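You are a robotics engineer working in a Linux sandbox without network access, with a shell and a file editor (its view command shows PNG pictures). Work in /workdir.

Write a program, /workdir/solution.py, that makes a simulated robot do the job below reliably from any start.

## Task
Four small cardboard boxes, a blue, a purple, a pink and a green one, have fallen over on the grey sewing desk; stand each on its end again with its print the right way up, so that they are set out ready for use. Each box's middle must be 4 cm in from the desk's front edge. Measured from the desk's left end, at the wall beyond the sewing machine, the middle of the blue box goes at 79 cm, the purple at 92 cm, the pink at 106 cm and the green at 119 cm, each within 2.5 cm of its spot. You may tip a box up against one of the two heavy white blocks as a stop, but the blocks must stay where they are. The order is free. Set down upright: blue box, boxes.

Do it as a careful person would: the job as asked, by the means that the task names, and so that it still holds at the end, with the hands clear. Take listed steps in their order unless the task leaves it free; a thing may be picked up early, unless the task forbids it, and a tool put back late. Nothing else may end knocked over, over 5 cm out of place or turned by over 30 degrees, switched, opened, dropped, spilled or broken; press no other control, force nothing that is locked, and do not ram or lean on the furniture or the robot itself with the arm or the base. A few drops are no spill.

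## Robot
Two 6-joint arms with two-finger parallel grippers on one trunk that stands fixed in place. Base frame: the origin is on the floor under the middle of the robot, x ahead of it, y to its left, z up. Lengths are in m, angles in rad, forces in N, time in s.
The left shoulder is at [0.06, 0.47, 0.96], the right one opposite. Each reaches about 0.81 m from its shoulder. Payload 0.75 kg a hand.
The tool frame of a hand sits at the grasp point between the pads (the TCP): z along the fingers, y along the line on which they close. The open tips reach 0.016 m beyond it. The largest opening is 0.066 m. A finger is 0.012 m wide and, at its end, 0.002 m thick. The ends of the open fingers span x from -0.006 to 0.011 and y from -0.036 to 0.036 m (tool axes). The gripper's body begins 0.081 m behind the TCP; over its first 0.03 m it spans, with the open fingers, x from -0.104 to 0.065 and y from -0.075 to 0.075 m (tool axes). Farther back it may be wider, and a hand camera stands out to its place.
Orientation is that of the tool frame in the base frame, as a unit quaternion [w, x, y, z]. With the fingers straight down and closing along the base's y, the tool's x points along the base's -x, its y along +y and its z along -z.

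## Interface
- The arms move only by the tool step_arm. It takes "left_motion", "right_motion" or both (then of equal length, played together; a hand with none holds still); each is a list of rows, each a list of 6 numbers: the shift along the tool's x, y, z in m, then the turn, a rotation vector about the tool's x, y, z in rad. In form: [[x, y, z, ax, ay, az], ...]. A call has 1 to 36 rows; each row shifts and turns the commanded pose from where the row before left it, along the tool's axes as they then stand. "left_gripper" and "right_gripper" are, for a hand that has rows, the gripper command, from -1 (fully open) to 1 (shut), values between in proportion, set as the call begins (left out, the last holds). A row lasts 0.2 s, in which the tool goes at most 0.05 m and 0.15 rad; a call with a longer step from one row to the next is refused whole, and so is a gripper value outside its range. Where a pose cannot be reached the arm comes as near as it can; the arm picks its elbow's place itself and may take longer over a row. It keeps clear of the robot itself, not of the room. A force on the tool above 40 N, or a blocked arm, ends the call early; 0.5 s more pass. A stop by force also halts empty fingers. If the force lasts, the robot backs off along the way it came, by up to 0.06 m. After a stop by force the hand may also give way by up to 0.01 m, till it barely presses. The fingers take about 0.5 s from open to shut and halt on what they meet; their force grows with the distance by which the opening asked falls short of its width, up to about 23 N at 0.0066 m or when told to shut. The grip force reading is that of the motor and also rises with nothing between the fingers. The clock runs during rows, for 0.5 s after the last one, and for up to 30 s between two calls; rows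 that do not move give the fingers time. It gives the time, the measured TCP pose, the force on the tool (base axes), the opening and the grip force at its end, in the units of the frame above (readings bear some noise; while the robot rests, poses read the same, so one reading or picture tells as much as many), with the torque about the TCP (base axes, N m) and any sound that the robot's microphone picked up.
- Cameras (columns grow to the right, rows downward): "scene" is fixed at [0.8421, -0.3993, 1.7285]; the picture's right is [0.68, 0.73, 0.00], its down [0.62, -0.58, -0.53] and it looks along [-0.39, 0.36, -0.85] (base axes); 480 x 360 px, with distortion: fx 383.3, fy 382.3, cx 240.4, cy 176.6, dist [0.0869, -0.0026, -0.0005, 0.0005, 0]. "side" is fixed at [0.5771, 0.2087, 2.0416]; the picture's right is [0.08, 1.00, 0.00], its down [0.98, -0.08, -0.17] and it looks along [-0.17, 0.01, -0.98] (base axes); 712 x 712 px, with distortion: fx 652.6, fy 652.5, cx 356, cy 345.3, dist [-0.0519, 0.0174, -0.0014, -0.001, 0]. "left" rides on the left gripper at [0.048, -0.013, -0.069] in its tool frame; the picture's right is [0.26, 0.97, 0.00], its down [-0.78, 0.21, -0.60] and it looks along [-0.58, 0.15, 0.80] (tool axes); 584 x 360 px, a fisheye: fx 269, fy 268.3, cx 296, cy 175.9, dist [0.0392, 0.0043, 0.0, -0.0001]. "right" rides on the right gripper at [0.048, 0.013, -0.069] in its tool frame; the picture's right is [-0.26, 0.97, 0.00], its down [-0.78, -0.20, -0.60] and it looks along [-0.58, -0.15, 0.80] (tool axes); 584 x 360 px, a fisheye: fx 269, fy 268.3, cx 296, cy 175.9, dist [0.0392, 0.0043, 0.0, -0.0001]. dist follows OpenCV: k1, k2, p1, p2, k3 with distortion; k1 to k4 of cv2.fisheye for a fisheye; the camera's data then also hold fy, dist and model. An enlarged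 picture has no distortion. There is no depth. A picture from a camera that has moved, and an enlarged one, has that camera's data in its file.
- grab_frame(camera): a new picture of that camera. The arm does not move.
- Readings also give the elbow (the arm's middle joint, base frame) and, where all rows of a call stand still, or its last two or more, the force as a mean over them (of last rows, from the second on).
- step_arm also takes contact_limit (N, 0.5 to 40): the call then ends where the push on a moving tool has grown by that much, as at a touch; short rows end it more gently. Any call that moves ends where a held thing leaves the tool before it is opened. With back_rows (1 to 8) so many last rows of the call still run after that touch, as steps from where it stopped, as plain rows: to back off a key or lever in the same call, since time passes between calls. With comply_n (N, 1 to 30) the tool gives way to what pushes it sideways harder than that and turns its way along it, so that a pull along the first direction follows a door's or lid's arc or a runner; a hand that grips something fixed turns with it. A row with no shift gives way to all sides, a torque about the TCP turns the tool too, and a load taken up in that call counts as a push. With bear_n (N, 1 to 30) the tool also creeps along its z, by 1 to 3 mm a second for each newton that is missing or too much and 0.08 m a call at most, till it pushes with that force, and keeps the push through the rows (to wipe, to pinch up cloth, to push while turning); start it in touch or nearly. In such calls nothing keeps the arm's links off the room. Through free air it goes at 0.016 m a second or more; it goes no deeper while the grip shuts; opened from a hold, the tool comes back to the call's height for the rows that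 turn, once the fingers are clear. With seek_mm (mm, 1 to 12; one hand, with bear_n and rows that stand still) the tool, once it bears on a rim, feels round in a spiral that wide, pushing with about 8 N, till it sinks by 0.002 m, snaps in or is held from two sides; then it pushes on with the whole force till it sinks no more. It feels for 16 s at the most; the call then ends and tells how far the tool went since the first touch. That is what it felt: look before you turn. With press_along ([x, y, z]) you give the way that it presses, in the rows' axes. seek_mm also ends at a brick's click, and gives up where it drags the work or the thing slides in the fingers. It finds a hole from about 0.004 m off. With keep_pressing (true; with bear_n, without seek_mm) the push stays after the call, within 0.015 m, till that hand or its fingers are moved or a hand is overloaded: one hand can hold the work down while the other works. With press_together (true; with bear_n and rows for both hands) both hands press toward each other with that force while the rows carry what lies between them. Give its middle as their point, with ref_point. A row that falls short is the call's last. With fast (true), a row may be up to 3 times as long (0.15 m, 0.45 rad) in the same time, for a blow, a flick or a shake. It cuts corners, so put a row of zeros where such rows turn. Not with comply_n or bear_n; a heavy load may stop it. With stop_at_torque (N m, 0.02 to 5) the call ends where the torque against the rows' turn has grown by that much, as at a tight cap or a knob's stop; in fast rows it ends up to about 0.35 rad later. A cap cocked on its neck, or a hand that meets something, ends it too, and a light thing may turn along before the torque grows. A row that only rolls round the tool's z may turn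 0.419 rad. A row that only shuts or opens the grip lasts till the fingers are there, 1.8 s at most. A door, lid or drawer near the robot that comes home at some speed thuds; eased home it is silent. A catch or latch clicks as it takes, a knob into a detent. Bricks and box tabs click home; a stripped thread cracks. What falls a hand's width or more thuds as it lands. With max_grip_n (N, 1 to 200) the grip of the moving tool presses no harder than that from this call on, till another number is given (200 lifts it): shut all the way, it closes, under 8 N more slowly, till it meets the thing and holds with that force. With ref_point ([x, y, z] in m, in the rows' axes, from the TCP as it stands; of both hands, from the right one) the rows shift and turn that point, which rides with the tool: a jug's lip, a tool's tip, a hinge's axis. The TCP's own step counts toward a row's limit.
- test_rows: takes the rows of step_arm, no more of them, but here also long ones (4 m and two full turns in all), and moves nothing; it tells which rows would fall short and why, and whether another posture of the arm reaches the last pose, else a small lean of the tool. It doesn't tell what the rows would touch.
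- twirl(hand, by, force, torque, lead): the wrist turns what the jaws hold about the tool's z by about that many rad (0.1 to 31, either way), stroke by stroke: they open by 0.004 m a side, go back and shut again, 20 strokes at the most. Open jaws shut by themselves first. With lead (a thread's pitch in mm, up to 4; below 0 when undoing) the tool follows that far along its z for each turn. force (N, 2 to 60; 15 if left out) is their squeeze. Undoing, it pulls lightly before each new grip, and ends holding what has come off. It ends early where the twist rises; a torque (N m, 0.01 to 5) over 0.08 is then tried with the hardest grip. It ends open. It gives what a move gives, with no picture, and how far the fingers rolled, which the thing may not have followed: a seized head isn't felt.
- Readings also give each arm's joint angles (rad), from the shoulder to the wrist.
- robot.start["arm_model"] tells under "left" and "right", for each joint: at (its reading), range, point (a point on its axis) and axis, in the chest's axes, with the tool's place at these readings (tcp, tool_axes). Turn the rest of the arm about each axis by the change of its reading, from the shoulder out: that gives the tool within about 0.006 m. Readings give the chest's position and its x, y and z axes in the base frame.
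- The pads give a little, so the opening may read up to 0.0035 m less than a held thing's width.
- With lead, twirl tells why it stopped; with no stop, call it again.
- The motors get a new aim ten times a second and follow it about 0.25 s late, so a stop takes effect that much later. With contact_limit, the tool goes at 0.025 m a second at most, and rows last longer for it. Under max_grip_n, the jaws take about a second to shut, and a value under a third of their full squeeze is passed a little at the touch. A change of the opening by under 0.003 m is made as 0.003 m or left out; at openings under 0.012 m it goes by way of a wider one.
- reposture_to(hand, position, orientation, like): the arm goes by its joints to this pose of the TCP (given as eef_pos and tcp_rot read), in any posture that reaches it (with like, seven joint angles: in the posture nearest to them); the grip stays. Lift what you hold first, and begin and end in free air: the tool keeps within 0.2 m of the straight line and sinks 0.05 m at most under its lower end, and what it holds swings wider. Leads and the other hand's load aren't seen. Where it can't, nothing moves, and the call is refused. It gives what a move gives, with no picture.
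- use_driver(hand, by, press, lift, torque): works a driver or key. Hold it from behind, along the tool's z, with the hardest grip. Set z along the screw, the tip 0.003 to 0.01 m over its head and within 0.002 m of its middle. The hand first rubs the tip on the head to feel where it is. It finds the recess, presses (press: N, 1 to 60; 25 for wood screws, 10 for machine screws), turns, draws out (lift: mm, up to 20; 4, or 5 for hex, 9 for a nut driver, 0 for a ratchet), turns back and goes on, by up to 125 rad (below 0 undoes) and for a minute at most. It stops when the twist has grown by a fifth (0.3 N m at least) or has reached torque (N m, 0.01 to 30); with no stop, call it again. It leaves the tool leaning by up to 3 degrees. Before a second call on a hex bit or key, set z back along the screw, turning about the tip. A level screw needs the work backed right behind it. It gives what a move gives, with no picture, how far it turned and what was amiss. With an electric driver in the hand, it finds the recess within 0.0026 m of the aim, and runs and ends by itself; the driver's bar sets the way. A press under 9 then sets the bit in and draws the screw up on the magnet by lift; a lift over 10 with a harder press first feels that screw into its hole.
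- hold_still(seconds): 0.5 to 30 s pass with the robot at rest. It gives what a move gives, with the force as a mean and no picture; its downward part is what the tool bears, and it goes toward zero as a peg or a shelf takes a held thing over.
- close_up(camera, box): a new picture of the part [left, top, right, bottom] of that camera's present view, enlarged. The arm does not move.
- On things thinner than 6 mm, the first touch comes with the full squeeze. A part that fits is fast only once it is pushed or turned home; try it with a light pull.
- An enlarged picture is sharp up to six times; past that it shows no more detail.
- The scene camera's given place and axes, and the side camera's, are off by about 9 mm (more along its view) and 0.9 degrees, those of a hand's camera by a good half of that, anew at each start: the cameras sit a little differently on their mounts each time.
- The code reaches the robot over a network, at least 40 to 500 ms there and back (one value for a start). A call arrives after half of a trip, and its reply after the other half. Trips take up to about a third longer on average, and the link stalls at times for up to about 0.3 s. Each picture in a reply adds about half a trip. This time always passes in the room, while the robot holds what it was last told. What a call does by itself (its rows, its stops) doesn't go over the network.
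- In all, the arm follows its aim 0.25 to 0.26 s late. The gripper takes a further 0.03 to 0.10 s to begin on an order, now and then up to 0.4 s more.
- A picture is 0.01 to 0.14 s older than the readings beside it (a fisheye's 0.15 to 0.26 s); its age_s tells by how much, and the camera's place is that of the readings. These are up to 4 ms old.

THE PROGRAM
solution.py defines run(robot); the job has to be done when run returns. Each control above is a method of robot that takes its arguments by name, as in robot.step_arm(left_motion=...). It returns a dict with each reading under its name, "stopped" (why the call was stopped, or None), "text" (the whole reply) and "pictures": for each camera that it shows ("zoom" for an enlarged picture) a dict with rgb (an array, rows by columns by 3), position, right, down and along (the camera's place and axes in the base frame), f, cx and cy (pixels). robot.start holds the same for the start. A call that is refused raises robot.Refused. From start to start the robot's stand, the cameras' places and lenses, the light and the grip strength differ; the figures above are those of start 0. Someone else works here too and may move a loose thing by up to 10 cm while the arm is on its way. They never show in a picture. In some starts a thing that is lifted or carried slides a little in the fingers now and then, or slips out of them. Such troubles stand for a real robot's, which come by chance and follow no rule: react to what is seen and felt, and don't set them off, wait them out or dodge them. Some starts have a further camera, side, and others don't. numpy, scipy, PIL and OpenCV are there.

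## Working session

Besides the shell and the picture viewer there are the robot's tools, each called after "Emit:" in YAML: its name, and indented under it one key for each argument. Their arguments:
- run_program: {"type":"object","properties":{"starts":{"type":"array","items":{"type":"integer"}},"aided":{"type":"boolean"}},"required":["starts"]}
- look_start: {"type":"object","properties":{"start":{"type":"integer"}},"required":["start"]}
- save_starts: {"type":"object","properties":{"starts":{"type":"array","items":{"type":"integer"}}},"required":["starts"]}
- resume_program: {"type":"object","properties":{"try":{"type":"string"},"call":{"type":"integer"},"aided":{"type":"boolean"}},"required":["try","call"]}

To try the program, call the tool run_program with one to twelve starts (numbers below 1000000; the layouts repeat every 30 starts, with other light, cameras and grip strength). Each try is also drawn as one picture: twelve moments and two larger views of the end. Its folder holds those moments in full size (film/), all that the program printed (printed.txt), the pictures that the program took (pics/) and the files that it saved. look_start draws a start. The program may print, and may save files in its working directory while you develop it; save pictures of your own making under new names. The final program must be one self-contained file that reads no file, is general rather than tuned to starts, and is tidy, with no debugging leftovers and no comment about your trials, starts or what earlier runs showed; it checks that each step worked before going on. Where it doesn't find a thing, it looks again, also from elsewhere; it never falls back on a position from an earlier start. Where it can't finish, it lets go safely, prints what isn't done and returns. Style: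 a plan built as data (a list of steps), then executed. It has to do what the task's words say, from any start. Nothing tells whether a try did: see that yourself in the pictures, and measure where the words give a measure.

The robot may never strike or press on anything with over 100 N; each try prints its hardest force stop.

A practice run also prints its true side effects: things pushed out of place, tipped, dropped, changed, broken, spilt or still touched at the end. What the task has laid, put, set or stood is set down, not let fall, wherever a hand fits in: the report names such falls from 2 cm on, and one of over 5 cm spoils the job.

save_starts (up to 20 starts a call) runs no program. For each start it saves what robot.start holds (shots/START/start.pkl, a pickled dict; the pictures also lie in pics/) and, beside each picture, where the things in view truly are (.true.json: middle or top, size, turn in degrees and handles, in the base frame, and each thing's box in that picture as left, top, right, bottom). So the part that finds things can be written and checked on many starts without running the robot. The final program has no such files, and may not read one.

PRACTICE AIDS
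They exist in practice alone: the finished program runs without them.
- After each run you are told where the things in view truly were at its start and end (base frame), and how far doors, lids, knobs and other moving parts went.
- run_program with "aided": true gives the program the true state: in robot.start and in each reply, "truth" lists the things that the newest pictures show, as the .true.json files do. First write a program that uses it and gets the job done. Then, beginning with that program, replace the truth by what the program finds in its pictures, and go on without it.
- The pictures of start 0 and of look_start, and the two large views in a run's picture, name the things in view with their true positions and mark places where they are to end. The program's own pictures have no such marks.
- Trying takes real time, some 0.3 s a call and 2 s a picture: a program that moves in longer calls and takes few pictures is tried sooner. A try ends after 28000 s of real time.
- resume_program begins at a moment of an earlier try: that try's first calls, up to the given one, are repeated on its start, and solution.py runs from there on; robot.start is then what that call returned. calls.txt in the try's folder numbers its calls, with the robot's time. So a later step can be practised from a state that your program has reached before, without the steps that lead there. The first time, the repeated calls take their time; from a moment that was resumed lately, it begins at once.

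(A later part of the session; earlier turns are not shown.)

```bash
cd /workdir && sed -n 1,560p solution.py
```

```text
"""Stand four fallen boxes upright along the front edge of the sewing desk.

The boxes are found by fitting a model of their shape and print to the cameras' pictures.
Each one is gripped across its thickness with a leaning hand, turned upright in the air
and set down on its spot, which is measured from the desk's front edge and left end.
"""
from contextlib import suppress
from dataclasses import dataclass
from functools import lru_cache, partial
from itertools import product

import cv2
import numpy as np
from scipy import ndimage
from scipy.spatial.transform import Rotation

# The job: distances in m from the desk's left end and from its front edge.
FROM_LEFT_END = {"blue": 0.79, "purple": 0.92, "pink": 1.06, "green": 1.19}
FROM_FRONT_EDGE = 0.04

# A box's frame: x across its width, y through its thickness, z toward the top of its print.
BOX_HALF = np.array([0.070, 0.032, 0.105]) / 2
BLOCK_HALF = np.array([0.060, 0.090, 0.060]) / 2
USUAL_DESK_HEIGHT = 0.72
WORK_AREA = np.array([(0.26, -0.45), (0.74, 0.45)])
UP = np.array([0.0, 0.0, 1.0])
QUARTER = np.pi / 2


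# ---------------------------------------------------------------- poses (4 x 4 matrices)

def frame(position=(0, 0, 0), turn=(0, 0, 0)):
    """A pose from a position and a rotation vector or matrix."""
    pose = np.eye(4)
    turn = np.asarray(turn, float)
    pose[:3, :3] = turn if turn.ndim == 2 else cv2.Rodrigues(turn)[0]
    pose[:3, 3] = position
    return pose


def inverse(pose):
    return frame(-pose[:3, 3] @ pose[:3, :3], pose[:3, :3].T)


def apply(pose, points):
    return np.asarray(points) @ pose[:3, :3].T + pose[:3, 3]


def rotation_vector(matrix):
    return Rotation.from_matrix(matrix[:3, :3]).as_rotvec()


def nudged(pose, shift=(0, 0, 0), turn=(0, 0, 0)):
    """The pose shifted, and turned about its own origin, along the outer frame's axes."""
    return frame(pose[:3, 3] + shift, frame(turn=turn)[:3, :3] @ pose[:3, :3])


def difference(pose, other):
    """The shift and turn with which nudged() takes other to pose."""
    return pose[:3, 3] - other[:3, 3], rotation_vector(pose[:3, :3] @ other[:3, :3].T)


def alike(pose, other, distance):
    """Whether two poses are within this distance, and within a turn to match."""
    shift, turn = difference(pose, other)
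    return np.linalg.norm(shift) < distance and np.linalg.norm(turn) < 16 * distance


def unit(vector):
    return vector / np.linalg.norm(vector, axis=-1, keepdims=True)


def spun(angle, lie=np.eye(3)):
    """The orientation lie, turned about the vertical."""
    return frame(turn=(0, 0, angle))[:3, :3] @ lie


# The ways a box can rest: its orientation, and the turn after which it looks the same again.
LIES = {
    "upright": (np.eye(3), np.pi),
    "upside down": (np.diag([-1.0, 1.0, -1.0]), np.pi),
    "on its side": (frame(turn=(0, -QUARTER, 0))[:3, :3], 2 * np.pi),
    "flat": (frame(turn=(QUARTER, 0, 0))[:3, :3], 2 * np.pi),
}


def lie_of(box):
    axis = np.argmax(np.abs(box[2, :3]))
    return ("on its side", "flat", "upright" if box[2, 2] > 0 else "upside down")[axis]


def half_height(pose, half=BOX_HALF):
    return np.abs(pose[2, :3]) @ half


def resting(x, y, orientation, level, half=BOX_HALF):
    """The pose of a body that rests on the given level with its middle over (x, y)."""
    return frame((x, y, level + np.abs(orientation[2]) @ half), orientation)


def corners(pose, half=BOX_HALF):
    return apply(pose, np.array(list(np.ndindex(2, 2, 2))) * 2 * half - half)


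# ---------------------------------------------------------------- what the boxes look like

def oblong(left, top, right, bottom):
    return [(left, top), (right, top), (right, bottom), (left, bottom)]


def oval(x, y, rx, ry):
    return [(x + rx * np.cos(a), y + ry * np.sin(a)) for a in np.arange(24) * np.pi / 12]


# Hue in degrees and strength of each box's colour against the grey desk.
INKS = {"blue": (218, 0.48), "purple": (266, 0.33), "pink": (346, 0.22), "green": (124, 0.33)}

# The coloured shapes on the white wide faces, in mm from the print's top left corner.
WIDE_PRINT = {
    "blue": [[(0, 84), (8, 87.5), (17, 88), (26, 86.5), (35, 83), (44, 79.5), (52, 78.5),
              (61, 80.5), (70, 84), (70, 105), (0, 105)], oval(17.5, 69, 6.5, 6.5)],
    "purple": [oblong(0, 0, 12.6, 105),
               [(22, 68), (30, 62.5), (38, 66), (46, 62.5), (55, 68), (52, 73), (47.5, 71),
                (47.5, 86), (29, 86), (29, 71), (25, 73)]],
    "pink": [oval(35, 45, 32, 26.3)],
    "green": [oblong(0, 0, 70, 52.5)],
}
# The ends and narrow faces are coloured; a narrow face has a white label, barcode at the foot.
LABEL = oblong(2.6, 5.2, 29.4, 99.8)
BARCODE = (8, 80, 24, 90)
DOTS_PER_MM = 4


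@lru_cache(maxsize=None)
def wrapper(colour):
    """A wide and a narrow face side by side, 1 where they are coloured and 0 where white."""
    def painted(width, shapes):
        face = np.zeros((105 * DOTS_PER_MM, width * DOTS_PER_MM), np.uint8)
        for shape in shapes:
            cv2.fillPoly(face, [np.int32(np.round(np.array(shape) * DOTS_PER_MM))], 1)
        return face
    return np.hstack([painted(70, WIDE_PRINT[colour]), 1 - painted(32, [LABEL])])


def ink_at(colour, points, axis):
    """Whether the box is coloured at these points of its own frame, on faces across axis."""
    x, y, z = np.moveaxis(points * 1000, -1, 0)
    across = np.where(axis == 1, np.clip(35 - np.sign(y) * x, 0, 69.9), np.clip(86 + y, 70, 101.9))
    down = np.clip(52.5 - z, 0, 104.9)
    dots = wrapper(colour)[np.int32(down * DOTS_PER_MM), np.int32(across * DOTS_PER_MM)]
    return np.where(axis == 2, 1.0, dots)


def on_narrow_face(spots, side):
    across, down = np.transpose(spots) / 1000
    return np.column_stack([np.full_like(down, side * BOX_HALF[0]), across - BOX_HALF[1],
                            BOX_HALF[2] - down])


def on_wide_face(spots, side):
    across, down = np.transpose(spots) / 1000
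    return np.column_stack([side * (BOX_HALF[0] - across), np.full_like(down, side * BOX_HALF[1]),
                            BOX_HALF[2] - down])


@lru_cache(maxsize=None)
def outline(colour):
    """Points along the print's borders and the box's edges, their directions, which are print."""
    loops = [place(shape, side) for side in (-1, 1) for place, shapes in
             ((on_narrow_face, [LABEL]), (on_wide_face, WIDE_PRINT[colour])) for shape in shapes]
    lines = [(a, b) for loop in loops for a, b in zip(loop, np.roll(loop, -1, axis=0))
             if np.isclose(np.abs(a + b) / 2, BOX_HALF).sum() < 2]
    ends = corners(np.eye(4))
    lines += [(a, b) for a in ends for b in ends if (b > a).sum() == 1 and (b >= a).all()]
    points, directions = [], []
    for a, b in lines:
        count = max(1, int(np.linalg.norm(b - a) / 0.003))
        points += [a + (b - a) * (k + 0.5) / count for k in range(count)]
        directions += [unit(b - a)] * count
    points = np.array(points)
    return points, np.array(directions), np.isclose(np.abs(points), BOX_HALF).sum(axis=1) == 1


def cast(origin, rays, pose, half=BOX_HALF):
    """Where rays meet a cuboid: distance (inf for a miss), point in its frame, face's axis."""
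    start, way = apply(inverse(pose), origin), rays @ pose[:3, :3] + 1e-12
    near, far = (-np.sign(way) * half - start) / way, (np.sign(way) * half - start) / way
    distance = near.max(axis=-1)
    met = (distance < far.min(axis=-1)) & (distance > 0)
    point = np.clip(start + way * distance[..., None], -half, half)
    return np.where(met, distance, np.inf), point, near.argmax(axis=-1)


# ---------------------------------------------------------------- pictures

def sample(image, pixels):
    return ndimage.map_coordinates(image, [pixels[..., 1], pixels[..., 0]], order=1, mode="nearest")


def lattice(low, high, step):
    """A grid of (column, row) pixels."""
    return np.dstack(np.meshgrid(*(np.arange(a, b, step, float) for a, b in zip(low, high))))


def blurred(image, sigma):
    return cv2.GaussianBlur(np.float32(image), (0, 0), sigma)


class View:
    """A picture with its lens and its camera's pose: as given, as believed and as last fitted."""

    def __init__(self, picture, source=None):
        axes = np.column_stack([picture[key] for key in ("right", "down", "along")])
        self.given = frame(picture["position"], Rotation.from_matrix(axes).as_matrix())
        self.source = source
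        self.place()
        self.focal = np.array([picture["f"], picture.get("fy", picture["f"])])
        self.centre = np.array([picture["cx"], picture["cy"]])
        self.fisheye = picture.get("model") == "fisheye"
        self.bend = np.array(picture.get("dist", (0, 0))[:2])
        rgb = blurred(picture["rgb"], 0.7) + 4
        self.size = np.array(rgb.shape[1::-1])
        self.rgb = rgb / self.colour_cast(rgb)
        self.light, self.pale = self.rgb.mean(axis=2), self.rgb.min(axis=2)
        red, green, blue = np.moveaxis(self.rgb, 2, 0) / (self.light + 8)
        self.chroma = (2 * red - green - blue) / 3 + 1j * (green - blue) / np.sqrt(3)
        self.hidden = np.zeros(self.light.shape, np.float32)
        self.tints = {}

    def place(self):
        """Take the pose that the camera's calibration now gives."""
        source = self.source
        self.pose = self.believed = source.camera_pose(self, source.offsets) if source else self.given

    @staticmethod
    def colour_cast(rgb):
        """The commonest colour, which is the grey of the desk and the robot."""
        logs = np.log(rgb[::4, ::4].reshape(-1, 3))
        logs = logs[logs.mean(axis=1) > np.log(35)]
        logs -= logs.mean(axis=1, keepdims=True)
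        grey = np.zeros(3)
        for spread in (0.2, 0.1, 0.06):
            weights = np.exp(-np.sum((logs - grey) ** 2, axis=1) / spread ** 2) + 1e-9
            grey = weights @ logs / weights.sum()
        return np.float32(np.exp(grey))

    @property
    def eye(self):
        return self.pose[:3, 3]

    def tint(self, colour):
        """For each pixel, how much of a box's colour it has, from 0 to about 1."""
        if colour not in self.tints:
            hue, strength = INKS[colour]
            chroma = self.chroma * np.exp(-1j * np.radians(hue))
            stray = np.maximum(np.abs(chroma.imag) - 0.015 - 0.06 * chroma.real, 0)
            share = (chroma.real - 2.2 * stray) / strength
            too_strong = np.clip(4 * (chroma.real / strength - 1.3), 0, 1)
            self.tints[colour] = np.float32(np.clip(share, 0, 1) * (1 - too_strong))
        return self.tints[colour]

    def stretch(self, radius):
        return 1 + self.bend[0] * radius ** 2 + self.bend[1] * radius ** 4

    def project(self, points, pose=None):
        local = apply(inverse(self.pose if pose is None else pose), points)
        side = np.linalg.norm(local[..., :2], axis=-1) + 1e-12
        if self.fisheye:
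            radius = np.arctan2(side, local[..., 2])
        else:
            radius = side / np.maximum(local[..., 2], 1e-3)
        scale = radius * self.stretch(radius) / side
        return self.centre + self.focal * local[..., :2] * scale[..., None]

    def rays(self, pixels):
        flat = (pixels - self.centre) / self.focal
        bent = radius = np.linalg.norm(flat, axis=-1, keepdims=True) + 1e-12
        for _ in range(4):
            radius = bent / self.stretch(radius)
        angle = radius if self.fisheye else np.arctan(radius)
        local = np.concatenate([flat / bent * np.sin(angle), np.cos(angle)], axis=-1)
        return local @ self.pose[:3, :3].T

    def on_level(self, pixels, level):
        """The points at the given height that these pixels show."""
        rays = self.rays(pixels)
        return self.eye + rays * (level - self.eye[2]) / np.minimum(rays[..., 2:], -1e-6)

    def shows(self, pixels):
        inside = ((pixels > 2) & (pixels < self.size - 3)).all(axis=-1)
        return inside & (sample(self.hidden, pixels) < 0.5)

    def hide(self, points, pose=None):
        """Leave out the part of the picture that these points span."""
        hull = cv2.convexHull(np.int32(np.clip(self.project(points, pose), -9999, 9999)))
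        cv2.fillConvexPoly(self.hidden, hull, 1)
        cv2.polylines(self.hidden, [hull], True, 1, 7)

    def pixel_size(self, point):
        return np.linalg.norm(point - self.eye) / self.focal[0]

    def cover(self, rays, bodies):
        """The distance along each ray to the nearest of these (pose, half size) bodies."""
        distances = [cast(self.eye, rays, pose, half)[0] for pose, half in bodies]
        return np.min(distances + [np.full(rays.shape[:-1], np.inf)], axis=0)

    def draw(self, pixels, colour, box, others=()):
        """At these pixels: where the box would be seen, coloured, and hidden by others."""
        rays = self.rays(pixels)
        distance, point, axis = cast(self.eye, rays, box)
        cover = self.cover(rays, others)
        seen = distance < cover
        return seen, seen * ink_at(colour, point, axis), cover < distance

# ---------------------------------------------------------------- fitting boxes to pictures

@dataclass
class Borders:
    """Points of a box's outline, with their normals and the pixels found for them in a view."""
    view: View
    colour: str
    points: np.ndarray
    normals: np.ndarray
    found: np.ndarray
    expected: int

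    def misses(self, camera, box):
        pixels = self.view.project(apply(box, self.points), camera)
        return np.sum(self.normals * (pixels - self.found), axis=1)

    def share_met(self, box):
        near = 1.2 + 0.0005 / self.view.pixel_size(box[:3, 3])
        return np.sum(np.abs(self.misses(self.view.pose, box)) < near) / max(self.expected, 25)


def bodies_of(boxes, but=None):
    return [(box, BOX_HALF) for colour, box in boxes.items() if colour != but]


def find_borders(view, colour, box, others, reach):
    """Pair the box's outline with colour borders in the picture, up to reach pixels away."""
    points, directions, printed = outline(colour)
    world = apply(box, points)
    pixels = view.project(world)
    along = unit(view.project(apply(box, points + 1e-4 * directions)) - pixels + 1e-9)
    normals = along[:, ::-1] * (1, -1)
    sides = view.draw(np.array([pixels - normals, pixels + normals]), colour, box, others)[1]
    normals *= (sides[1] - sides[0])[:, None]
    away = np.linalg.norm(world - view.eye, axis=1)
    clear = view.cover(unit(world - view.eye), [(box, BOX_HALF * 0.998), *others]) > away
    keep = (sides[0] != sides[1]) & clear & view.shows(pixels)
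    points, normals, pixels = points[keep], normals[keep], pixels[keep]
    steps = np.arange(-reach - 1.0, reach + 1.1, 0.5)
    across = pixels[:, None] + steps[:, None] * normals[:, None]
    tint, pale = sample(view.tint(colour), across), sample(view.pale, across)
    darkening = (pale[:, :-4] - pale[:, 4:]) / (pale.max(axis=1, keepdims=True) + 10)
    tinted = np.clip(5 * ndimage.maximum_filter1d(tint, 7, axis=1)[:, 4:], 0, 1)
    rise = np.where(printed[keep, None], darkening * tinted, tint[:, 4:] - tint[:, :-4])
    steps = steps[2:-2]
    best = np.argmax(rise * np.exp(-0.5 * (steps / reach) ** 2), axis=1)
    peak = rise[np.arange(len(best)), best]
    weights = np.maximum(rise - 0.6 * peak[:, None], 0) * (np.abs(steps - steps[best, None]) < 1.6)
    found = pixels + normals * (weights @ steps / (weights.sum(axis=1) + 1e-9))[:, None]
    good = (peak > 0.09) & view.shows(found)
    return Borders(view, colour, points[good], normals[good], found[good], len(good))


class Fit:
    """A few unknowns, adjusted till the boxes' outlines fall on their borders in the pictures.

    spreads lists the unknowns' likely sizes, as arrays; scene takes the unknowns in that form
    and gives a camera pose for each view and a pose for each box.
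    """

    def __init__(self, scene, *spreads):
        self.scene, self.spreads = scene, [np.array(spread, float) for spread in spreads]
        self.cuts = np.cumsum([spread.size for spread in self.spreads])
        self.numbers = np.zeros(self.cuts[-1])

    def unknowns(self, step=0):
        return [part.reshape(spread.shape) * spread for part, spread in
                zip(np.split(self.numbers + step, self.cuts[:-1]), self.spreads)]

    def result(self):
        """Give the views their fitted poses, and return the boxes."""
        cameras, boxes = self.scene(*self.unknowns())
        for view, camera in cameras.items():
            view.pose = camera
        return boxes

    def improve(self, borders, scale):
        """One Gauss-Newton step, which heeds misses of more than scale pixels less and less."""
        def misses(step):
            cameras, boxes = self.scene(*self.unknowns(step))
            return np.concatenate([border.misses(cameras[border.view], boxes[border.colour])
                                   for border in borders])

        each = np.eye(len(self.numbers))
        miss = misses(0)
        slopes = np.column_stack([(misses(1e-3 * one) - miss) * 1e3 for one in each])
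        step = np.zeros(len(each))
        for width in np.maximum(scale / np.array([1, 2, 4, 4]), 0.7):
            weights = 1 / (1 + ((miss + slopes @ step) / width) ** 2) / (1.5 + scale / 2) ** 2
            step = -np.linalg.solve(slopes.T @ (slopes * weights[:, None]) + each,
                                    slopes.T @ (miss * weights) + self.numbers)
        self.numbers = self.numbers + step

    def align(self, views, reaches, fixed=()):
        """Find borders and improve by turns, within fewer pixels each time; give the boxes."""
        for reach in reaches:
            boxes = self.result()
            self.improve([find_borders(view, colour, box, bodies_of(boxes, colour) + list(fixed), reach)
                          for view in views for colour, box in boxes.items()], reach)
        return self.result()


def aim_roughly(view, boxes, limit):
    """The camera turned by up to limit (rad) so that the boxes' colours fall where they are seen."""
    pixels = lattice((0, 0), view.size, 4)
    tilts, rolls = (np.linspace(-most, most, 2 * int(most * radius / 7) + 3)
                    for most, radius in ((limit, view.focal[0]), (limit / 2, 150)))
    turns = np.array([(a, b, c) for a in tilts for b in tilts for c in rolls])
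    turns = Rotation.from_rotvec(turns @ view.pose[:3, :3].T).as_matrix()
    scores = np.zeros(len(turns))
    for colour, box in boxes.items():
        ink = view.draw(pixels, colour, box, bodies_of(boxes, colour))[1]
        weights = (blurred(ink, 0.7) - 0.8 * blurred(ink, 3)).ravel()
        chosen = np.flatnonzero(np.abs(weights) > 0.04)
        stride = len(chosen) // 300 + 1
        chosen = chosen[::stride]
        moved = view.project(view.eye + view.rays(pixels.reshape(-1, 2)[chosen]) @ turns)
        tint = np.pad(blurred(view.tint(colour) * (1 - view.hidden), 2.5), 1)
        spots = np.int32(np.clip(moved + 1.5, 0, view.size + 1))
        scores += stride * tint[spots[..., 1], spots[..., 0]] @ weights[chosen]
    return frame(view.eye, turns[np.argmax(scores)] @ view.pose[:3, :3])


def register(view, boxes, limit):
    """Fit a camera's pose to known boxes; give the borders of those that are met well."""
    camera = aim_roughly(view, boxes, limit)
    fit = Fit(lambda change: ({view: nudged(camera, *change)}, boxes), [[0.025] * 3, [0.06] * 3])
    fit.align([view], (14, 10, 7, 5, 3, 2))
    borders = [find_borders(view, colour, box, bodies_of(boxes, colour), 2)
               for colour, box in boxes.items()]
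    return [border for border in borders if border.share_met(boxes[border.colour]) > 0.6]


def slid(box, x, y, angle):
    return nudged(box, (x, y, 0), (0, 0, angle))


def refine(views, colour, box, others):
    """Fit a resting box's place and heading, letting each camera be a little off."""
    def scene(change, wobbles):
        return ({view: nudged(view.believed, *wobble) for view, wobble in zip(views, wobbles)},
                {colour: slid(box, *change)})
    fit = Fit(scene, [0.015, 0.015, 0.25], [view.source.wobble for view in views])
    return fit.align(views, (8, 6, 4, 3, 2), others)[colour]


def overlap(view, colour, box, others, step=0.001):
    """How well the box's colour matches the picture, up to 1, and how much of it is in view."""
    ends, scale = view.project(corners(box)), view.pixel_size(box[:3, 3])
    low, high = np.clip([ends.min(axis=0) - 0.01 / scale, ends.max(axis=0) + 0.01 / scale], -200, 900)
    pixels = lattice(low, high + 1, max(step / scale, 1))
    seen, ink, covered = view.draw(pixels, colour, box, others)
    shown = view.shows(pixels)
    ink, tint = (blurred(image * shown, 1) for image in (ink, sample(view.tint(colour), pixels)))
    match = np.sum(ink * tint) / np.sqrt(np.sum(ink ** 2) * np.sum(tint ** 2) + 100)
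    return match, np.sum(seen & shown) / (np.sum(seen | covered) + 1)


def barcode_darkness(view, box, others):
    """How much darker the label is at the barcode than at the same place near the other end."""
    side = np.sign((view.eye - box[:3, 3]) @ box[:3, 0])
    foot = on_narrow_face(lattice(BARCODE[:2], BARCODE[2:], 1).reshape(-1, 2), side)
    points = apply(box, [foot, foot * (1, 1, -1)])
    rays, pixels = unit(points - view.eye), view.project(points)
    open_to_view = view.cover(rays, others) > np.linalg.norm(points - view.eye, axis=-1)
    if not (open_to_view & view.shows(pixels)).all() or abs(rays[0, 0] @ box[:3, 0]) < 0.3:
        return 0.0
    at_foot, at_top = sample(view.light, pixels).mean(axis=1)
    return np.clip(np.log(at_top / at_foot), -0.2, 0.2)


def judge(views, colour, box, others):
    """How well the pictures bear out a box in this pose, from 0 to about 1."""
    total, weight = 0.0, 0.05
    for view in views:
        match, share = overlap(view, colour, box, others)
        met = find_borders(view, colour, box, others, 3).share_met(box)
        total += share * ((match + met) / 2 + 0.25 * barcode_darkness(view, box, others))
        weight += share
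    return total / weight


def area_points(level):
    grid = lattice(*WORK_AREA, 0.002)
    return np.dstack([grid, np.full(grid.shape[:2], level)])


def blobs(view, signal, level, count):
    """The points over the work area where a signal in the picture is densest."""
    points = area_points(level)
    pixels = view.project(points)
    density = blurred(sample(signal, pixels) * view.shows(pixels), 12)
    peaks = (density == ndimage.maximum_filter(density, 41)) & (density > 0.01)
    return points[peaks][np.argsort(-density[peaks])[:count]]


def match_turns(view, signal, spot, level, lie, period, half, paint):
    """Headings and places near the spot at which a painted cuboid matches a signal best."""
    step, middle = 0.00125 / view.pixel_size(spot), view.project(spot)
    pixels = middle + step * lattice((-112, -112), (112, 112), 1)
    image = cv2.pyrDown(np.float32(sample(signal, pixels) * view.shows(pixels)))
    rays, found = view.rays(pixels[48:-48, 48:-48]), []
    for heading in np.arange(0, period - 0.01, np.pi / 12):
        pose = resting(*spot[:2], spun(heading, lie), level, half)
        distance, point, axis = cast(view.eye, rays, pose, half)
        template = cv2.pyrDown(np.float32(np.isfinite(distance) * paint(point, axis)))
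        _, best, _, place = cv2.minMaxLoc(cv2.matchTemplate(image, template, cv2.TM_CCORR))
        pixel = view.project(pose[:3, 3]) + step * (2 * np.array(place) - 48)
        pose[:3, 3] = view.on_level(pixel, pose[2, 3])
        found.append((best / np.sqrt(np.sum(template ** 2) + 1), pose))
    return [here for here, before, after in zip(found, found[-1:] + found, found[1:] + found)
            if here[0] >= max(before[0], after[0])]


def end_for_end(box):
    """The same block of space with the print's top and foot exchanged."""
    return box @ frame(turn=(np.pi, 0, 0) if lie_of(box) == "on its side" else (0, np.pi, 0))


def best_of(views, colour, guesses, others, trust=0.0):
    """The score and pose of the best of these guesses, each refined and also tried end for end."""
    results = [(0.0, None)]
    for guess in guesses if views else []:
        for box, doubt in ((guess, 0.0), (end_for_end(guess), trust)):
            box = refine(views, colour, box, others)
            results.append((judge(views, colour, box, others) - doubt, box))
    return max(results, key=lambda result: result[0])


def guesses_near(view, colour, spot, level):
    """Scores and poses of the box near this spot, in whatever way it rests, the best first."""
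    view.pose = view.believed
    found = [guess for lie, period in LIES.values() for guess in match_turns(
        view, view.tint(colour), spot, level, lie, period, BOX_HALF, partial(ink_at, colour))]
    return sorted(found, key=lambda guess: -guess[0])


def likely_spots(views, colour, level):
    """Places in the work area that look like this box, the likeliest first."""
    found = [guesses_near(view, colour, spot, level)[0] for view in views
             for spot in blobs(view, view.tint(colour), level + 0.04, 6)]
    spots = []
    for _, box in sorted(found, key=lambda guess: -guess[0]):
        if all(np.linalg.norm(box[:3, 3] - spot) > 0.04 for spot in spots):
            spots.append(box[:3, 3])
    return spots
```

```bash
cd /workdir && sed -n 560,1060p solution.py
```

```text
    return spots


def search(views, colour, spot, level, others):
    guesses = [box for view in views for _, box in guesses_near(view, colour, spot, level)[:4]]
    return best_of(views, colour, guesses, others)


def slipped(grip, x, z, angle):
    return nudged(grip, (x, 0, z), (0, angle, 0))


def likeliest_grip(views, colour, tool, grip):
    """Of all the ways in which a held box may have slipped, the one that matches best."""
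    samples = []
    for view in views:
        pixels = lattice((0, 0), view.size, view.size.max() / 60)
        pixels, view.pose = pixels[view.shows(pixels)], view.believed
        samples.append((view.eye, view.rays(pixels), sample(view.tint(colour), pixels)))

    def match(grip):
        total = 0.0
        for eye, rays, tint in samples:
            distance, point, axis = cast(eye, rays, tool @ inverse(grip))
            ink = np.isfinite(distance) * ink_at(colour, point, axis)
            total += ink @ tint / np.sqrt(ink.sum() * (tint @ tint) + 100)
        return total

    for count, scale in ((3, 1), (1, 0.5), (1, 0.25)):
        slips = (np.array(list(np.ndindex(*[2 * count + 1] * 3))) - count) * (0.01, 0.01, 0.3) * scale
        grip = max((slipped(grip, *slip) for slip in slips), key=match)
    return grip


def fit_held(hand_view, room_views, colour, grip, others):
    """The score, the grip (the tool's pose in the box's frame) and the pose of a held box."""
    views, mount = [hand_view, *room_views], hand_view.source.mount
    tool = hand_view.believed @ inverse(mount)

    def scene(start, slip, hand_error, wobble):
        hand = nudged(tool, *hand_error)
        cameras = {view: view.believed for view in room_views}
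        cameras[hand_view] = nudged(hand @ mount, *wobble)
        return cameras, {colour: hand @ inverse(slipped(start, *slip))}

    def fitted(start):
        fit = Fit(partial(scene, start), [0.004, 0.004, 0.04], [[0.003] * 3, [0.012] * 3],
                  [[0.0015] * 3, [0.01] * 3])
        box = fit.align(views, (20, 14, 10, 6, 4, 3), others)[colour]
        score = min(judge(some, colour, box, others) for some in (views, [hand_view]))
        return score, slipped(start, *fit.unknowns()[0]), box

    result = fitted(grip)
    if result[0] < 0.85:
        result = max(result, fitted(likeliest_grip(views, colour, tool, grip)), key=lambda result: result[0])
    return result

# ---------------------------------------------------------------- the hand's shape

FINGERTIP = 0.016
# The rail, the camera, the bracket and the wrist: lowest and highest corner in the tool frame.
HAND_BODY = np.array([[(-0.025, -0.077, -0.098), (0.025, 0.077, -0.074)],
                      [(0.030, -0.028, -0.100), (0.065, 0.028, -0.066)],
                      [(-0.118, -0.027, -0.137), (-0.025, 0.027, -0.097)],
                      [(-0.037, -0.037, -0.240), (0.037, 0.037, -0.098)]])


def finger(opening, side, backs):
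    """Corners of a tapering finger in the tool frame, four at each distance from its tip."""
    return np.array([(x, side * (opening / 2 + y), FINGERTIP - back) for back in backs
                     for x in (-0.004 - 0.36 * back, 0.006 + 0.2 * back)
                     for y in (0.1 * back, min(0.0018 + 0.45 * back, 0.034))])


@lru_cache(maxsize=None)
def hand_parts(opening):
    """The hand as convex parts of eight corners each; a finger's pieces count at mean thickness."""
    cuts = (0, 0.014, 0.028, 0.042, 0.056, 0.09)
    fingers = [finger(opening - 0.006, side, backs) for side in (-1, 1) for backs in zip(cuts, cuts[1:])]
    return np.array(fingers + [corners(frame((low + high) / 2), (high - low) / 2 + 0.003)
                               for low, high in HAND_BODY])


def fit_mount(view, mount, opening):
    """Shift the camera's mount till the fingers' outline lies on their dark shape in the picture.

    Gives the camera's pose in the tool frame and how sharply the outline is met, up to 1.
    """
    points, normals = [], []
    for side in (-1, 1):
        ends = finger(opening, side, (0, 0.04))
        local = apply(inverse(mount), ends)
        hull = cv2.convexHull(np.float32(local[:, :2] / local[:, 2:]), returnPoints=False).ravel()
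        for a, b in zip(hull, np.roll(hull, -1)):
            if min(a, b) < 4:
                count = 14 if max(a, b) >= 4 else 8 if abs(a - b) > 1 else 2
                line = np.linspace(ends[a], ends[b], 2 * count + 1)
                pixels = view.project(line, mount)
                points.extend(line[1::2])
                normals.extend(unit(pixels[2::2] - pixels[:-2:2])[:, ::-1] * (1, -1))
    light, shift = np.log(view.light + 5), np.zeros(3)
    for step, count, width in ((0.002, 6, 4), (0.0007, 3, 2), (0.0002, 3, 1)):
        shifts = shift + step * (np.array(list(np.ndindex(*[2 * count + 1] * 3))) - count)
        pixels, across = view.project(points - shifts[:, None], mount), width * np.array(normals)
        rise = sample(light, pixels + across) - sample(light, pixels - across)
        scores = np.tanh(4 * rise).mean(axis=1)
        shift = shifts[np.argmax(scores)]
    return nudged(mount, shift), scores.max()

# ---------------------------------------------------------------- the arms

def about(axis, angles):
    """Rotation matrices about x, y or z (0, 1, 2), for any array of angles."""
    cross, angles = np.cross(np.eye(3), np.eye(3)[axis]), np.asarray(angles)[..., None, None]
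    return np.eye(3) + np.sin(angles) * cross + (1 - np.cos(angles)) * (cross @ cross)


def hand_axes(lean=0.0, heading=0.0):
    """Fingers down and closing along y, tipped forward by lean, then turned to heading (degrees)."""
    return about(2, np.radians(heading)) @ about(1, np.radians(180 - lean))


class Linkage:
    """An arm as three links. Its angles: swing, shoulder, elbow, roll, wrist bend and spin."""
    # The ranges within which moves are planned, and what the joints have to spare beyond them.
    least = np.array([-2.9, -1.5, 0.3, -2.92, 0.3, -2.92])
    most = np.array([2.9, 1.38, 2.6, 2.92, 2.12, 2.92])
    spare = np.array([0.1, 0.03, 0.08, 0.11, 0.06, 0.11])

    def __init__(self, model, chest):
        self.shoulder, elbow, wrist, tip = np.array(
            [model["point"][1], model["point"][3], model["point"][5], model["tcp"]]) + chest
        self.upper, self.fore, self.hand = np.linalg.norm(
            [elbow - self.shoulder, wrist - elbow, tip - wrist], axis=1)

    def angles(self, tools):
        wrist = tools[..., :3, 3] - self.hand * tools[..., :3, 2] - self.shoulder
        x, y, z = np.moveaxis(wrist, -1, 0)
        spread = (x * x + y * y + z * z - self.upper ** 2 - self.fore ** 2) / (2 * self.upper * self.fore)
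        swing, elbow = np.arctan2(y, x), np.arccos(np.clip(spread, -1, 0.98))
        shoulder = np.arctan2(np.hypot(x, y), z) - np.arctan2(
            self.fore * np.sin(elbow), self.upper + self.fore * np.cos(elbow))
        rest = about(1, -shoulder - elbow) @ about(2, -swing) @ tools[..., :3, :3]
        return np.stack([swing, shoulder, elbow, np.arctan2(rest[..., 1, 2], rest[..., 0, 2]),
                         np.arccos(np.clip(rest[..., 2, 2], -1, 1)),
                         np.arctan2(rest[..., 2, 1], -rest[..., 2, 0])], axis=-1)

    def slack(self, tools):
        """How far (rad) the arm stays from its joints' ends and from being straight."""
        angles = self.angles(tools)
        return np.minimum(angles - self.least, self.most - angles).min(axis=-1)

    def tool(self, angles):
        swing, shoulder, elbow, roll, bend, spin = angles
        upper = about(2, swing) @ about(1, shoulder)
        fore = upper @ about(1, elbow)
        hand = fore @ about(2, roll) @ about(1, bend) @ about(2, spin)
        return frame(self.shoulder + self.upper * upper[:, 2] + self.fore * fore[:, 2]
                     + self.hand * hand[:, 2], hand)


WIDEST = 0.066
# How far (degrees) each joint trails its command by sag and by friction; and the more so per m of reach.
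TRAIL = np.array([[0, 0, -0.3, 0, 0, 0], [0.1, 0, 0.32, 0.14, 0.2, 0.14]])
TRAIL_PER_M = np.array([[0, -2.9, 0, 0, 0, 0], [0, 2.35, 0, 0, 0, 0]])


class Trouble(Exception):
    """A step did not work out."""


class Stuck(Exception):
    """There is nothing to be done about a box as things stand."""


def between(start, end, step, turn):
    """Poses from just after start to end, at most step (m) and turn (rad) apart."""
    shift, twist = difference(end, start)
    count = int(max(np.linalg.norm(shift) / step, np.linalg.norm(twist) / turn)) + 1
    return [nudged(start, shift * k / count, twist * k / count) for k in range(1, count + 1)]


class Arm:
    """Moves one arm to true poses, allowing for its joints' offsets, sag and friction."""
    doubt = np.radians([1.2, 0.9, 1.3, 3.0, 1.8, 3.0])
    wobble = [[0.0015] * 3, [0.007] * 3]

    def __init__(self, robot, side):
        self.robot, self.side, self.reply = robot, side, robot.start
        self.outward = 1 if side == "left" else -1
        self.linkage = Linkage(robot.start["arm_model"][side], robot.start["chest position"])
        self.given_mount = inverse(self.reading()) @ View(robot.start["pictures"][side]).given
        self.mount, self.mount_score = self.given_mount, 0.0
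        self.offsets = np.zeros(6)
        self.take_bearings()

    def take_bearings(self):
        """Reckon from where the tool rests which pose the robot has been told."""
        self.trim, self.drag = np.zeros((2, 6))
        self.aim = self.pose
        self.told = self.command_for(self.aim)

    def reading(self):
        turn = Rotation.from_quat(np.roll(self.reply[self.side + "_tcp_rot"], -1))
        return frame(self.reply[self.side + "_eef_pos"], turn.as_matrix())

    def true_pose(self, reading, offsets):
        return self.linkage.tool(self.linkage.angles(reading) + offsets)

    @property
    def pose(self):
        return self.true_pose(self.reading(), self.offsets)

    @property
    def opening(self):
        return self.reply[self.side + "_opening"]

    def command_for(self, pose):
        reach = np.linalg.norm((apply(pose, (0, 0, -0.1)) - self.linkage.shoulder)[:2])
        sag, friction = np.radians(TRAIL + reach * TRAIL_PER_M)
        angles = self.linkage.angles(pose) - self.offsets + self.trim + sag + friction * self.drag
        return self.linkage.tool(np.clip(angles, Linkage.least - Linkage.spare, Linkage.most + Linkage.spare))

    def play(self, rows, **options):
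        for first in range(0, len(rows), 36):
            motion = {self.side + "_motion": np.array(rows[first:first + 36]).tolist()}
            try:
                self.reply = self.robot.step_arm(**motion, **options)
            except self.robot.Refused as refusal:
                self.take_bearings()
                raise Trouble(f"the {self.side} arm refused a move: {refusal}") from refusal
            if self.reply["stopped"]:
                self.take_bearings()
                self.told = self.reading()
                raise Trouble(f"the {self.side} arm was {self.reply['stopped'].split(';')[0]}")
            if "out of reach" in self.reply["text"]:
                self.take_bearings()
                raise Trouble(f"the {self.side} arm came to the end of its reach")

    def move(self, *poses, step=0.02, turn=0.09, learn=0.5):
        """Go through these poses, and allow for a share of the last one's miss from then on."""
        rows, angles = [], self.linkage.angles
        for pose in poses:
            for aim in between(self.aim, pose, step, turn):
                self.drag = np.clip(self.drag + (angles(aim) - angles(self.aim)) / 0.002, -1, 1)
                self.aim = aim
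                for told in between(self.told, self.command_for(aim), 0.045, 0.14):
                    change = inverse(self.told) @ told
                    rows.append([*change[:3, 3], *rotation_vector(change)])
                    self.told = told
        self.play(rows + [[0.0] * 6])
        if learn:
            miss = angles(self.aim) - angles(self.pose)
            self.trim = np.clip(self.trim + learn * miss, -0.04, 0.04)
            self.drag = np.where(np.abs(miss) > 0.004, np.sign(miss), self.drag)
        return difference(self.aim, self.pose)

    def travel(self, pose, height):
        """Go up to at least this height, swing over the pose by the joints, and come down to it."""
        start, end = (nudged(end, max(height - end[2, 3], 0) * UP) for end in (self.aim, pose))
        angles = np.clip(self.linkage.angles(np.array([start, end])), Linkage.least, Linkage.most)
        steps = np.linspace(*angles, int(np.abs(angles[1] - angles[0]).max() / 0.08) + 2)
        shift, turn = self.move(*map(self.linkage.tool, steps), pose, step=0.035, turn=0.13)
        if np.linalg.norm(shift) > 0.015 or np.linalg.norm(turn) > 0.05:
            self.take_bearings()
            self.move(pose)

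    def settle(self, pose, within=0.002, **pace):
        """Go to the pose, and correct till the tool is there."""
        for _ in range(4):
            shift, turn = self.move(pose, learn=0.8, **pace)
            miss = max(np.linalg.norm(shift), np.linalg.norm(turn) / 10)
            if miss < within:
                return
        if miss > 0.008:
            raise Trouble(f"the {self.side} hand does not get to its aim")

    def set_fingers(self, opening, force=200):
        command = {self.side + "_gripper": float(np.clip(1 - 2 * opening / WIDEST, -1, 1))}
        self.play([[0.0] * 6] * 5, max_grip_n=force, **command)

    def camera_pose(self, view, offsets):
        return self.true_pose(view.given @ inverse(self.given_mount), offsets) @ self.mount

    def look(self, empty=True):
        """A view from the hand's camera. Empty fingers also show how the camera is mounted."""
        view = View(self.robot.grab_frame(camera=self.side)["pictures"][self.side], self)
        if empty:
            mount, score = fit_mount(view, self.given_mount, self.opening)
            if score > self.mount_score:
                self.mount, self.mount_score = mount, score
                view.place()
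        for side in (-1, 1):
            view.hide(finger(self.opening, side, np.linspace(0, 0.07, 12)), self.mount)
        return view

    def viewpoint(self, target, distance, lean, heading):
        """The tool pose from which the camera sees the target clear of the fingers."""
        axes = hand_axes(lean, heading)
        return frame(target - axes @ apply(self.mount, distance * unit(np.array([0, -0.36, 1]))), axes)

    def shape(self):
        """The whole arm as it stands, as sets of points that span its convex parts."""
        pose, cube = self.pose, corners(np.eye(4), np.full(3, 0.04))
        joints = [self.linkage.shoulder, self.reply[self.side + "_elbow"],
                  apply(pose, (0, 0, -self.linkage.hand))]
        return ([np.concatenate([cube + a, cube + b]) for a, b in zip(joints, joints[1:])]
                + list(apply(pose, hand_parts(round(self.opening, 3)))))

class FixedCamera:
    """A camera in the room, with a correction (shift, turn) to its given pose."""
    wobble = [[0.001] * 3, [0.001] * 3]
    doubt = [[0.009] * 3, [0.012] * 3]

    def __init__(self, robot, name):
        self.robot, self.name = robot, name
        self.offsets = np.zeros((2, 3))
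        self.whole = View(robot.start["pictures"][name])

    def camera_pose(self, view, offsets):
        return nudged(view.given, *offsets)

    def look(self, points, arms):
        """A close-up that takes in these points, less the arms; None if they are out of sight."""
        pixels = self.whole.project(points, self.camera_pose(self.whole, self.offsets))
        low, high = np.int32(np.clip([pixels.min(axis=0), pixels.max(axis=0)], 0, self.whole.size))
        if min(high - low) < 20:
            return None
        reply = self.robot.close_up(camera=self.name, box=[*low.tolist(), *high.tolist()])
        view = View(reply["pictures"]["zoom"], self)
        for arm in arms:
            for part in arm.shape():
                view.hide(part)
        return view


def calibrate(borders, boxes):
    """Fit the cameras' poses, the joints' offsets and the boxes to all views at once.

    Sets the offsets, and gives the boxes and how much higher they are than was thought.
    """
    views = list(dict.fromkeys(border.view for border in borders))
    sources = list(dict.fromkeys(view.source for view in views))

    def scene(rise, slides, wobbles, *offsets):
        offsets = dict(zip(sources, offsets))
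        cameras = {view: nudged(view.source.camera_pose(view, offsets[view.source]), *wobble)
                   for view, wobble in zip(views, wobbles)}
        return cameras, {colour: nudged(slid(box, *slide), rise * UP)
                         for (colour, box), slide in zip(boxes.items(), slides)}

    fit = Fit(scene, 0.02, [[0.05, 0.05, 0.1]] * len(boxes), [view.source.wobble for view in views],
              *[source.doubt for source in sources])
    for scale in (200, 30, 8, 3):
        fit.improve(borders, scale)
    rise, _, _, *offsets = fit.unknowns()
    for source, offset in zip(sources, offsets):
        source.offsets = offset
    return fit.result(), float(rise)

# ---------------------------------------------------------------- the desk and the blocks

# The desk's grey gives way to the floor's red in front and to the wall's green on the left.
FLOOR_HUE, WALL_HUE = 20, 170
DESK_BEVEL = 0.007


def desk_border(view, hue, middle, outward, reach, length):
    """The straight line within reach of middle beyond which the picture has more of a hue.

    Gives how clear it is, how far outward it lies, and its slant.
    """
    out, along = np.arange(-reach, reach, 0.001), np.arange(-length, length, 0.003)
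    signal = np.clip((view.chroma * np.exp(-1j * np.radians(hue))).real, -0.1, 0.1)
    steps = np.arange(-25, 26)
    fade = np.exp(-np.abs(steps) / 10) / 8.7
    lines = []
    for slant in np.linspace(-0.05, 0.05, 11):
        pixels = view.project(middle + np.multiply.outer(out[:, None] + slant * along, outward)
                              + np.multiply.outer(along, np.cross(outward, UP)))
        shown = ndimage.minimum_filter1d(view.shows(pixels), len(steps), axis=0)
        rise = ndimage.correlate1d(sample(signal, pixels), fade * np.sign(steps), axis=0)
        rise = np.sum(rise * shown, axis=1) / (shown.sum(axis=1) + len(along) / 4)
        lines.append((rise.max(), out[np.argmax(rise)] + DESK_BEVEL, slant))
    return max(lines)


def whiteness(view, level, front, boxes):
    """How much paler each pixel is than its surroundings, leaving out the boxes and the floor."""
    pixels = lattice((0, 0), view.size, 2)
    clear = np.isinf(view.cover(view.rays(pixels), [(box, BOX_HALF + 0.004) for box in boxes.values()]))
    on_desk = view.on_level(pixels, level)[..., 0] > front + 2 * DESK_BEVEL
    free = cv2.resize(np.float32(clear & on_desk), tuple(view.size))
    pale, sigma = np.log(view.pale), 0.03 / view.pixel_size(np.append(WORK_AREA.mean(axis=0), level))
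    around = blurred(pale * free, sigma) / (blurred(free, sigma) + 1e-3)
    return free * np.minimum(np.tanh(3 * (pale - around)), 1.5 - 10 * np.abs(view.chroma)).clip(-1)


def find_blocks(views, level, front, boxes, places):
    """The two white blocks, as far as these views show them near any of these places."""
    found, blocks = [], []
    for view in views:
        white = whiteness(view, level, front, boxes)
        for spot in blobs(view, white.clip(0), level + 0.05, 8):
            if np.linalg.norm(places - spot, axis=1).min(initial=1) < 0.17:
                found += match_turns(view, white, spot, level, np.eye(3), np.pi, BLOCK_HALF, lambda *_: 1)
    for score, block in sorted(found, key=lambda guess: -guess[0]):
        if score > 12 and all(np.linalg.norm(block[:3, 3] - other[:3, 3]) > 0.08 for other in blocks):
            blocks.append(block)
    return blocks[:2]

# ---------------------------------------------------------------- planning a move
# A box's state is (x, y, heading, tilt, lift): tilt 0 is upright, lift is the gap under it.

ENTRY_OPENING, PICK_OPENING, HELD_OPENING, RELEASE_OPENING = 0.050, 0.039, 0.032, 0.054
# How deep a grip reaches past a box's edges, each with its cost: a deeper one holds better.
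GRIP_DEPTHS = {0.014: 0.6, 0.019: 0.25, 0.024: 0.0}
LEAST_LIFT, MOST_LIFT = 0.015, 0.15
HOVER = 0.05
LEAST_ROUTE_COST, MOST_COST = 0.6, 8.0
ROBOT_TABLE = (frame((-0.1, 0.0, 0.4)), np.array([0.3, 0.7, 0.435]))


def posed(states, level):
    x, y, heading, tilt, lift = np.moveaxis(states, -1, 0)
    poses = np.tile(np.eye(4), np.shape(x) + (1, 1))
    poses[..., :3, :3] = about(2, heading) @ about(1, tilt)
    poses[..., :3, 3] = np.stack([x, y, level + lift + np.abs(poses[..., 2, :3]) @ BOX_HALF], axis=-1)
    return poses


def state_of(box):
    heading, tilt = np.arctan2(-box[0, 1], box[1, 1]), np.arctan2(-box[2, 0], box[2, 2])
    return np.array([*box[:2, 3], heading, tilt, 0.0])


def grip_from(slant, spin, depth):
    """The tool's pose in a box's frame, for fingers on its wide faces and a hand at this slant."""
    axes = about(1, slant + np.pi) @ about(2, spin)
    reach = BOX_HALF - depth * np.array([0.95, 0, 1.15])
    return frame(np.clip(-0.15 * axes[:, 2], -reach, reach), axes)


def backed_off(tools, distance=HOVER):
    """Tool poses moved halfway between straight up and back along the fingers."""
    tools = np.array(tools)
    tools[..., :3, 3] += distance * unit(UP - tools[..., :3, 2] + 1e-9)
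    return tools


def gaps(poses, parts, obstacles):
    """For each pose, the least gap between the convex parts that ride on it and the obstacles."""
    least, low, high = np.inf, parts.min(axis=1), parts.max(axis=1)
    for body, half in obstacles:
        local = inverse(body) @ poses
        turn, shift = local[..., :3, :3], local[..., None, :3, 3]
        ends = np.einsum("...ij,pkj->k...pi", turn, parts, optimize=True) + shift
        middle, size = -shift @ turn, (half @ np.abs(turn))[..., None, :]
        apart = np.max([ends.min(axis=0) - half, -half - ends.max(axis=0),
                        low - middle - size, middle - size - high], axis=(0, -1))
        least = np.minimum(least, apart.min(axis=-1))
    return least


def risk(gap):
    """A cost that grows steeply as a gap shrinks: 1 at a touch, prohibitive beyond."""
    return np.exp(-np.maximum(gap, 0) / 0.007) + 4000 * np.maximum(-gap, 0)


@dataclass
class Move:
    """One box's move: by which arm, held how, through which states, with which ends to choose from."""
    cost: float
    arm: Arm
    grip: np.ndarray
    route: np.ndarray
    goals: tuple = ()
    holding: bool = False


class Planner:
    """Finds grips and routes among obstacles on the desk."""
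    kinds = list(product(np.radians(np.arange(-180, 180, 10)), (0, np.pi), GRIP_DEPTHS))
    all_grips = np.array([grip_from(*kind) for kind in kinds])
    grip_costs = np.array([GRIP_DEPTHS[depth] for *_, depth in kinds])

    def __init__(self, things, level, edge):
        self.things, self.level, self.edge = things, level, edge
        self.obstacles = things + [ROBOT_TABLE, (frame((edge + 1, 0, level - 0.5)), np.array([1, 2, 0.5]))]
        self.random = np.random.default_rng(0)

    def hand_gaps(self, arm, tools, opening):
        return np.minimum(gaps(tools, hand_parts(opening), self.obstacles), 0.06 * arm.linkage.slack(tools))

    def box_gaps(self, boxes):
        to_edge = boxes[..., 0, 3] - np.abs(boxes[..., 0, :3]) @ BOX_HALF - self.edge
        return np.minimum(gaps(boxes, corners(np.eye(4))[None], self.things), to_edge)

    def access(self, arm, states, grips, opening):
        """For each state and grip, the cost of coming or leaving with open fingers."""
        tools = posed(states, self.level)[:, None] @ grips
```

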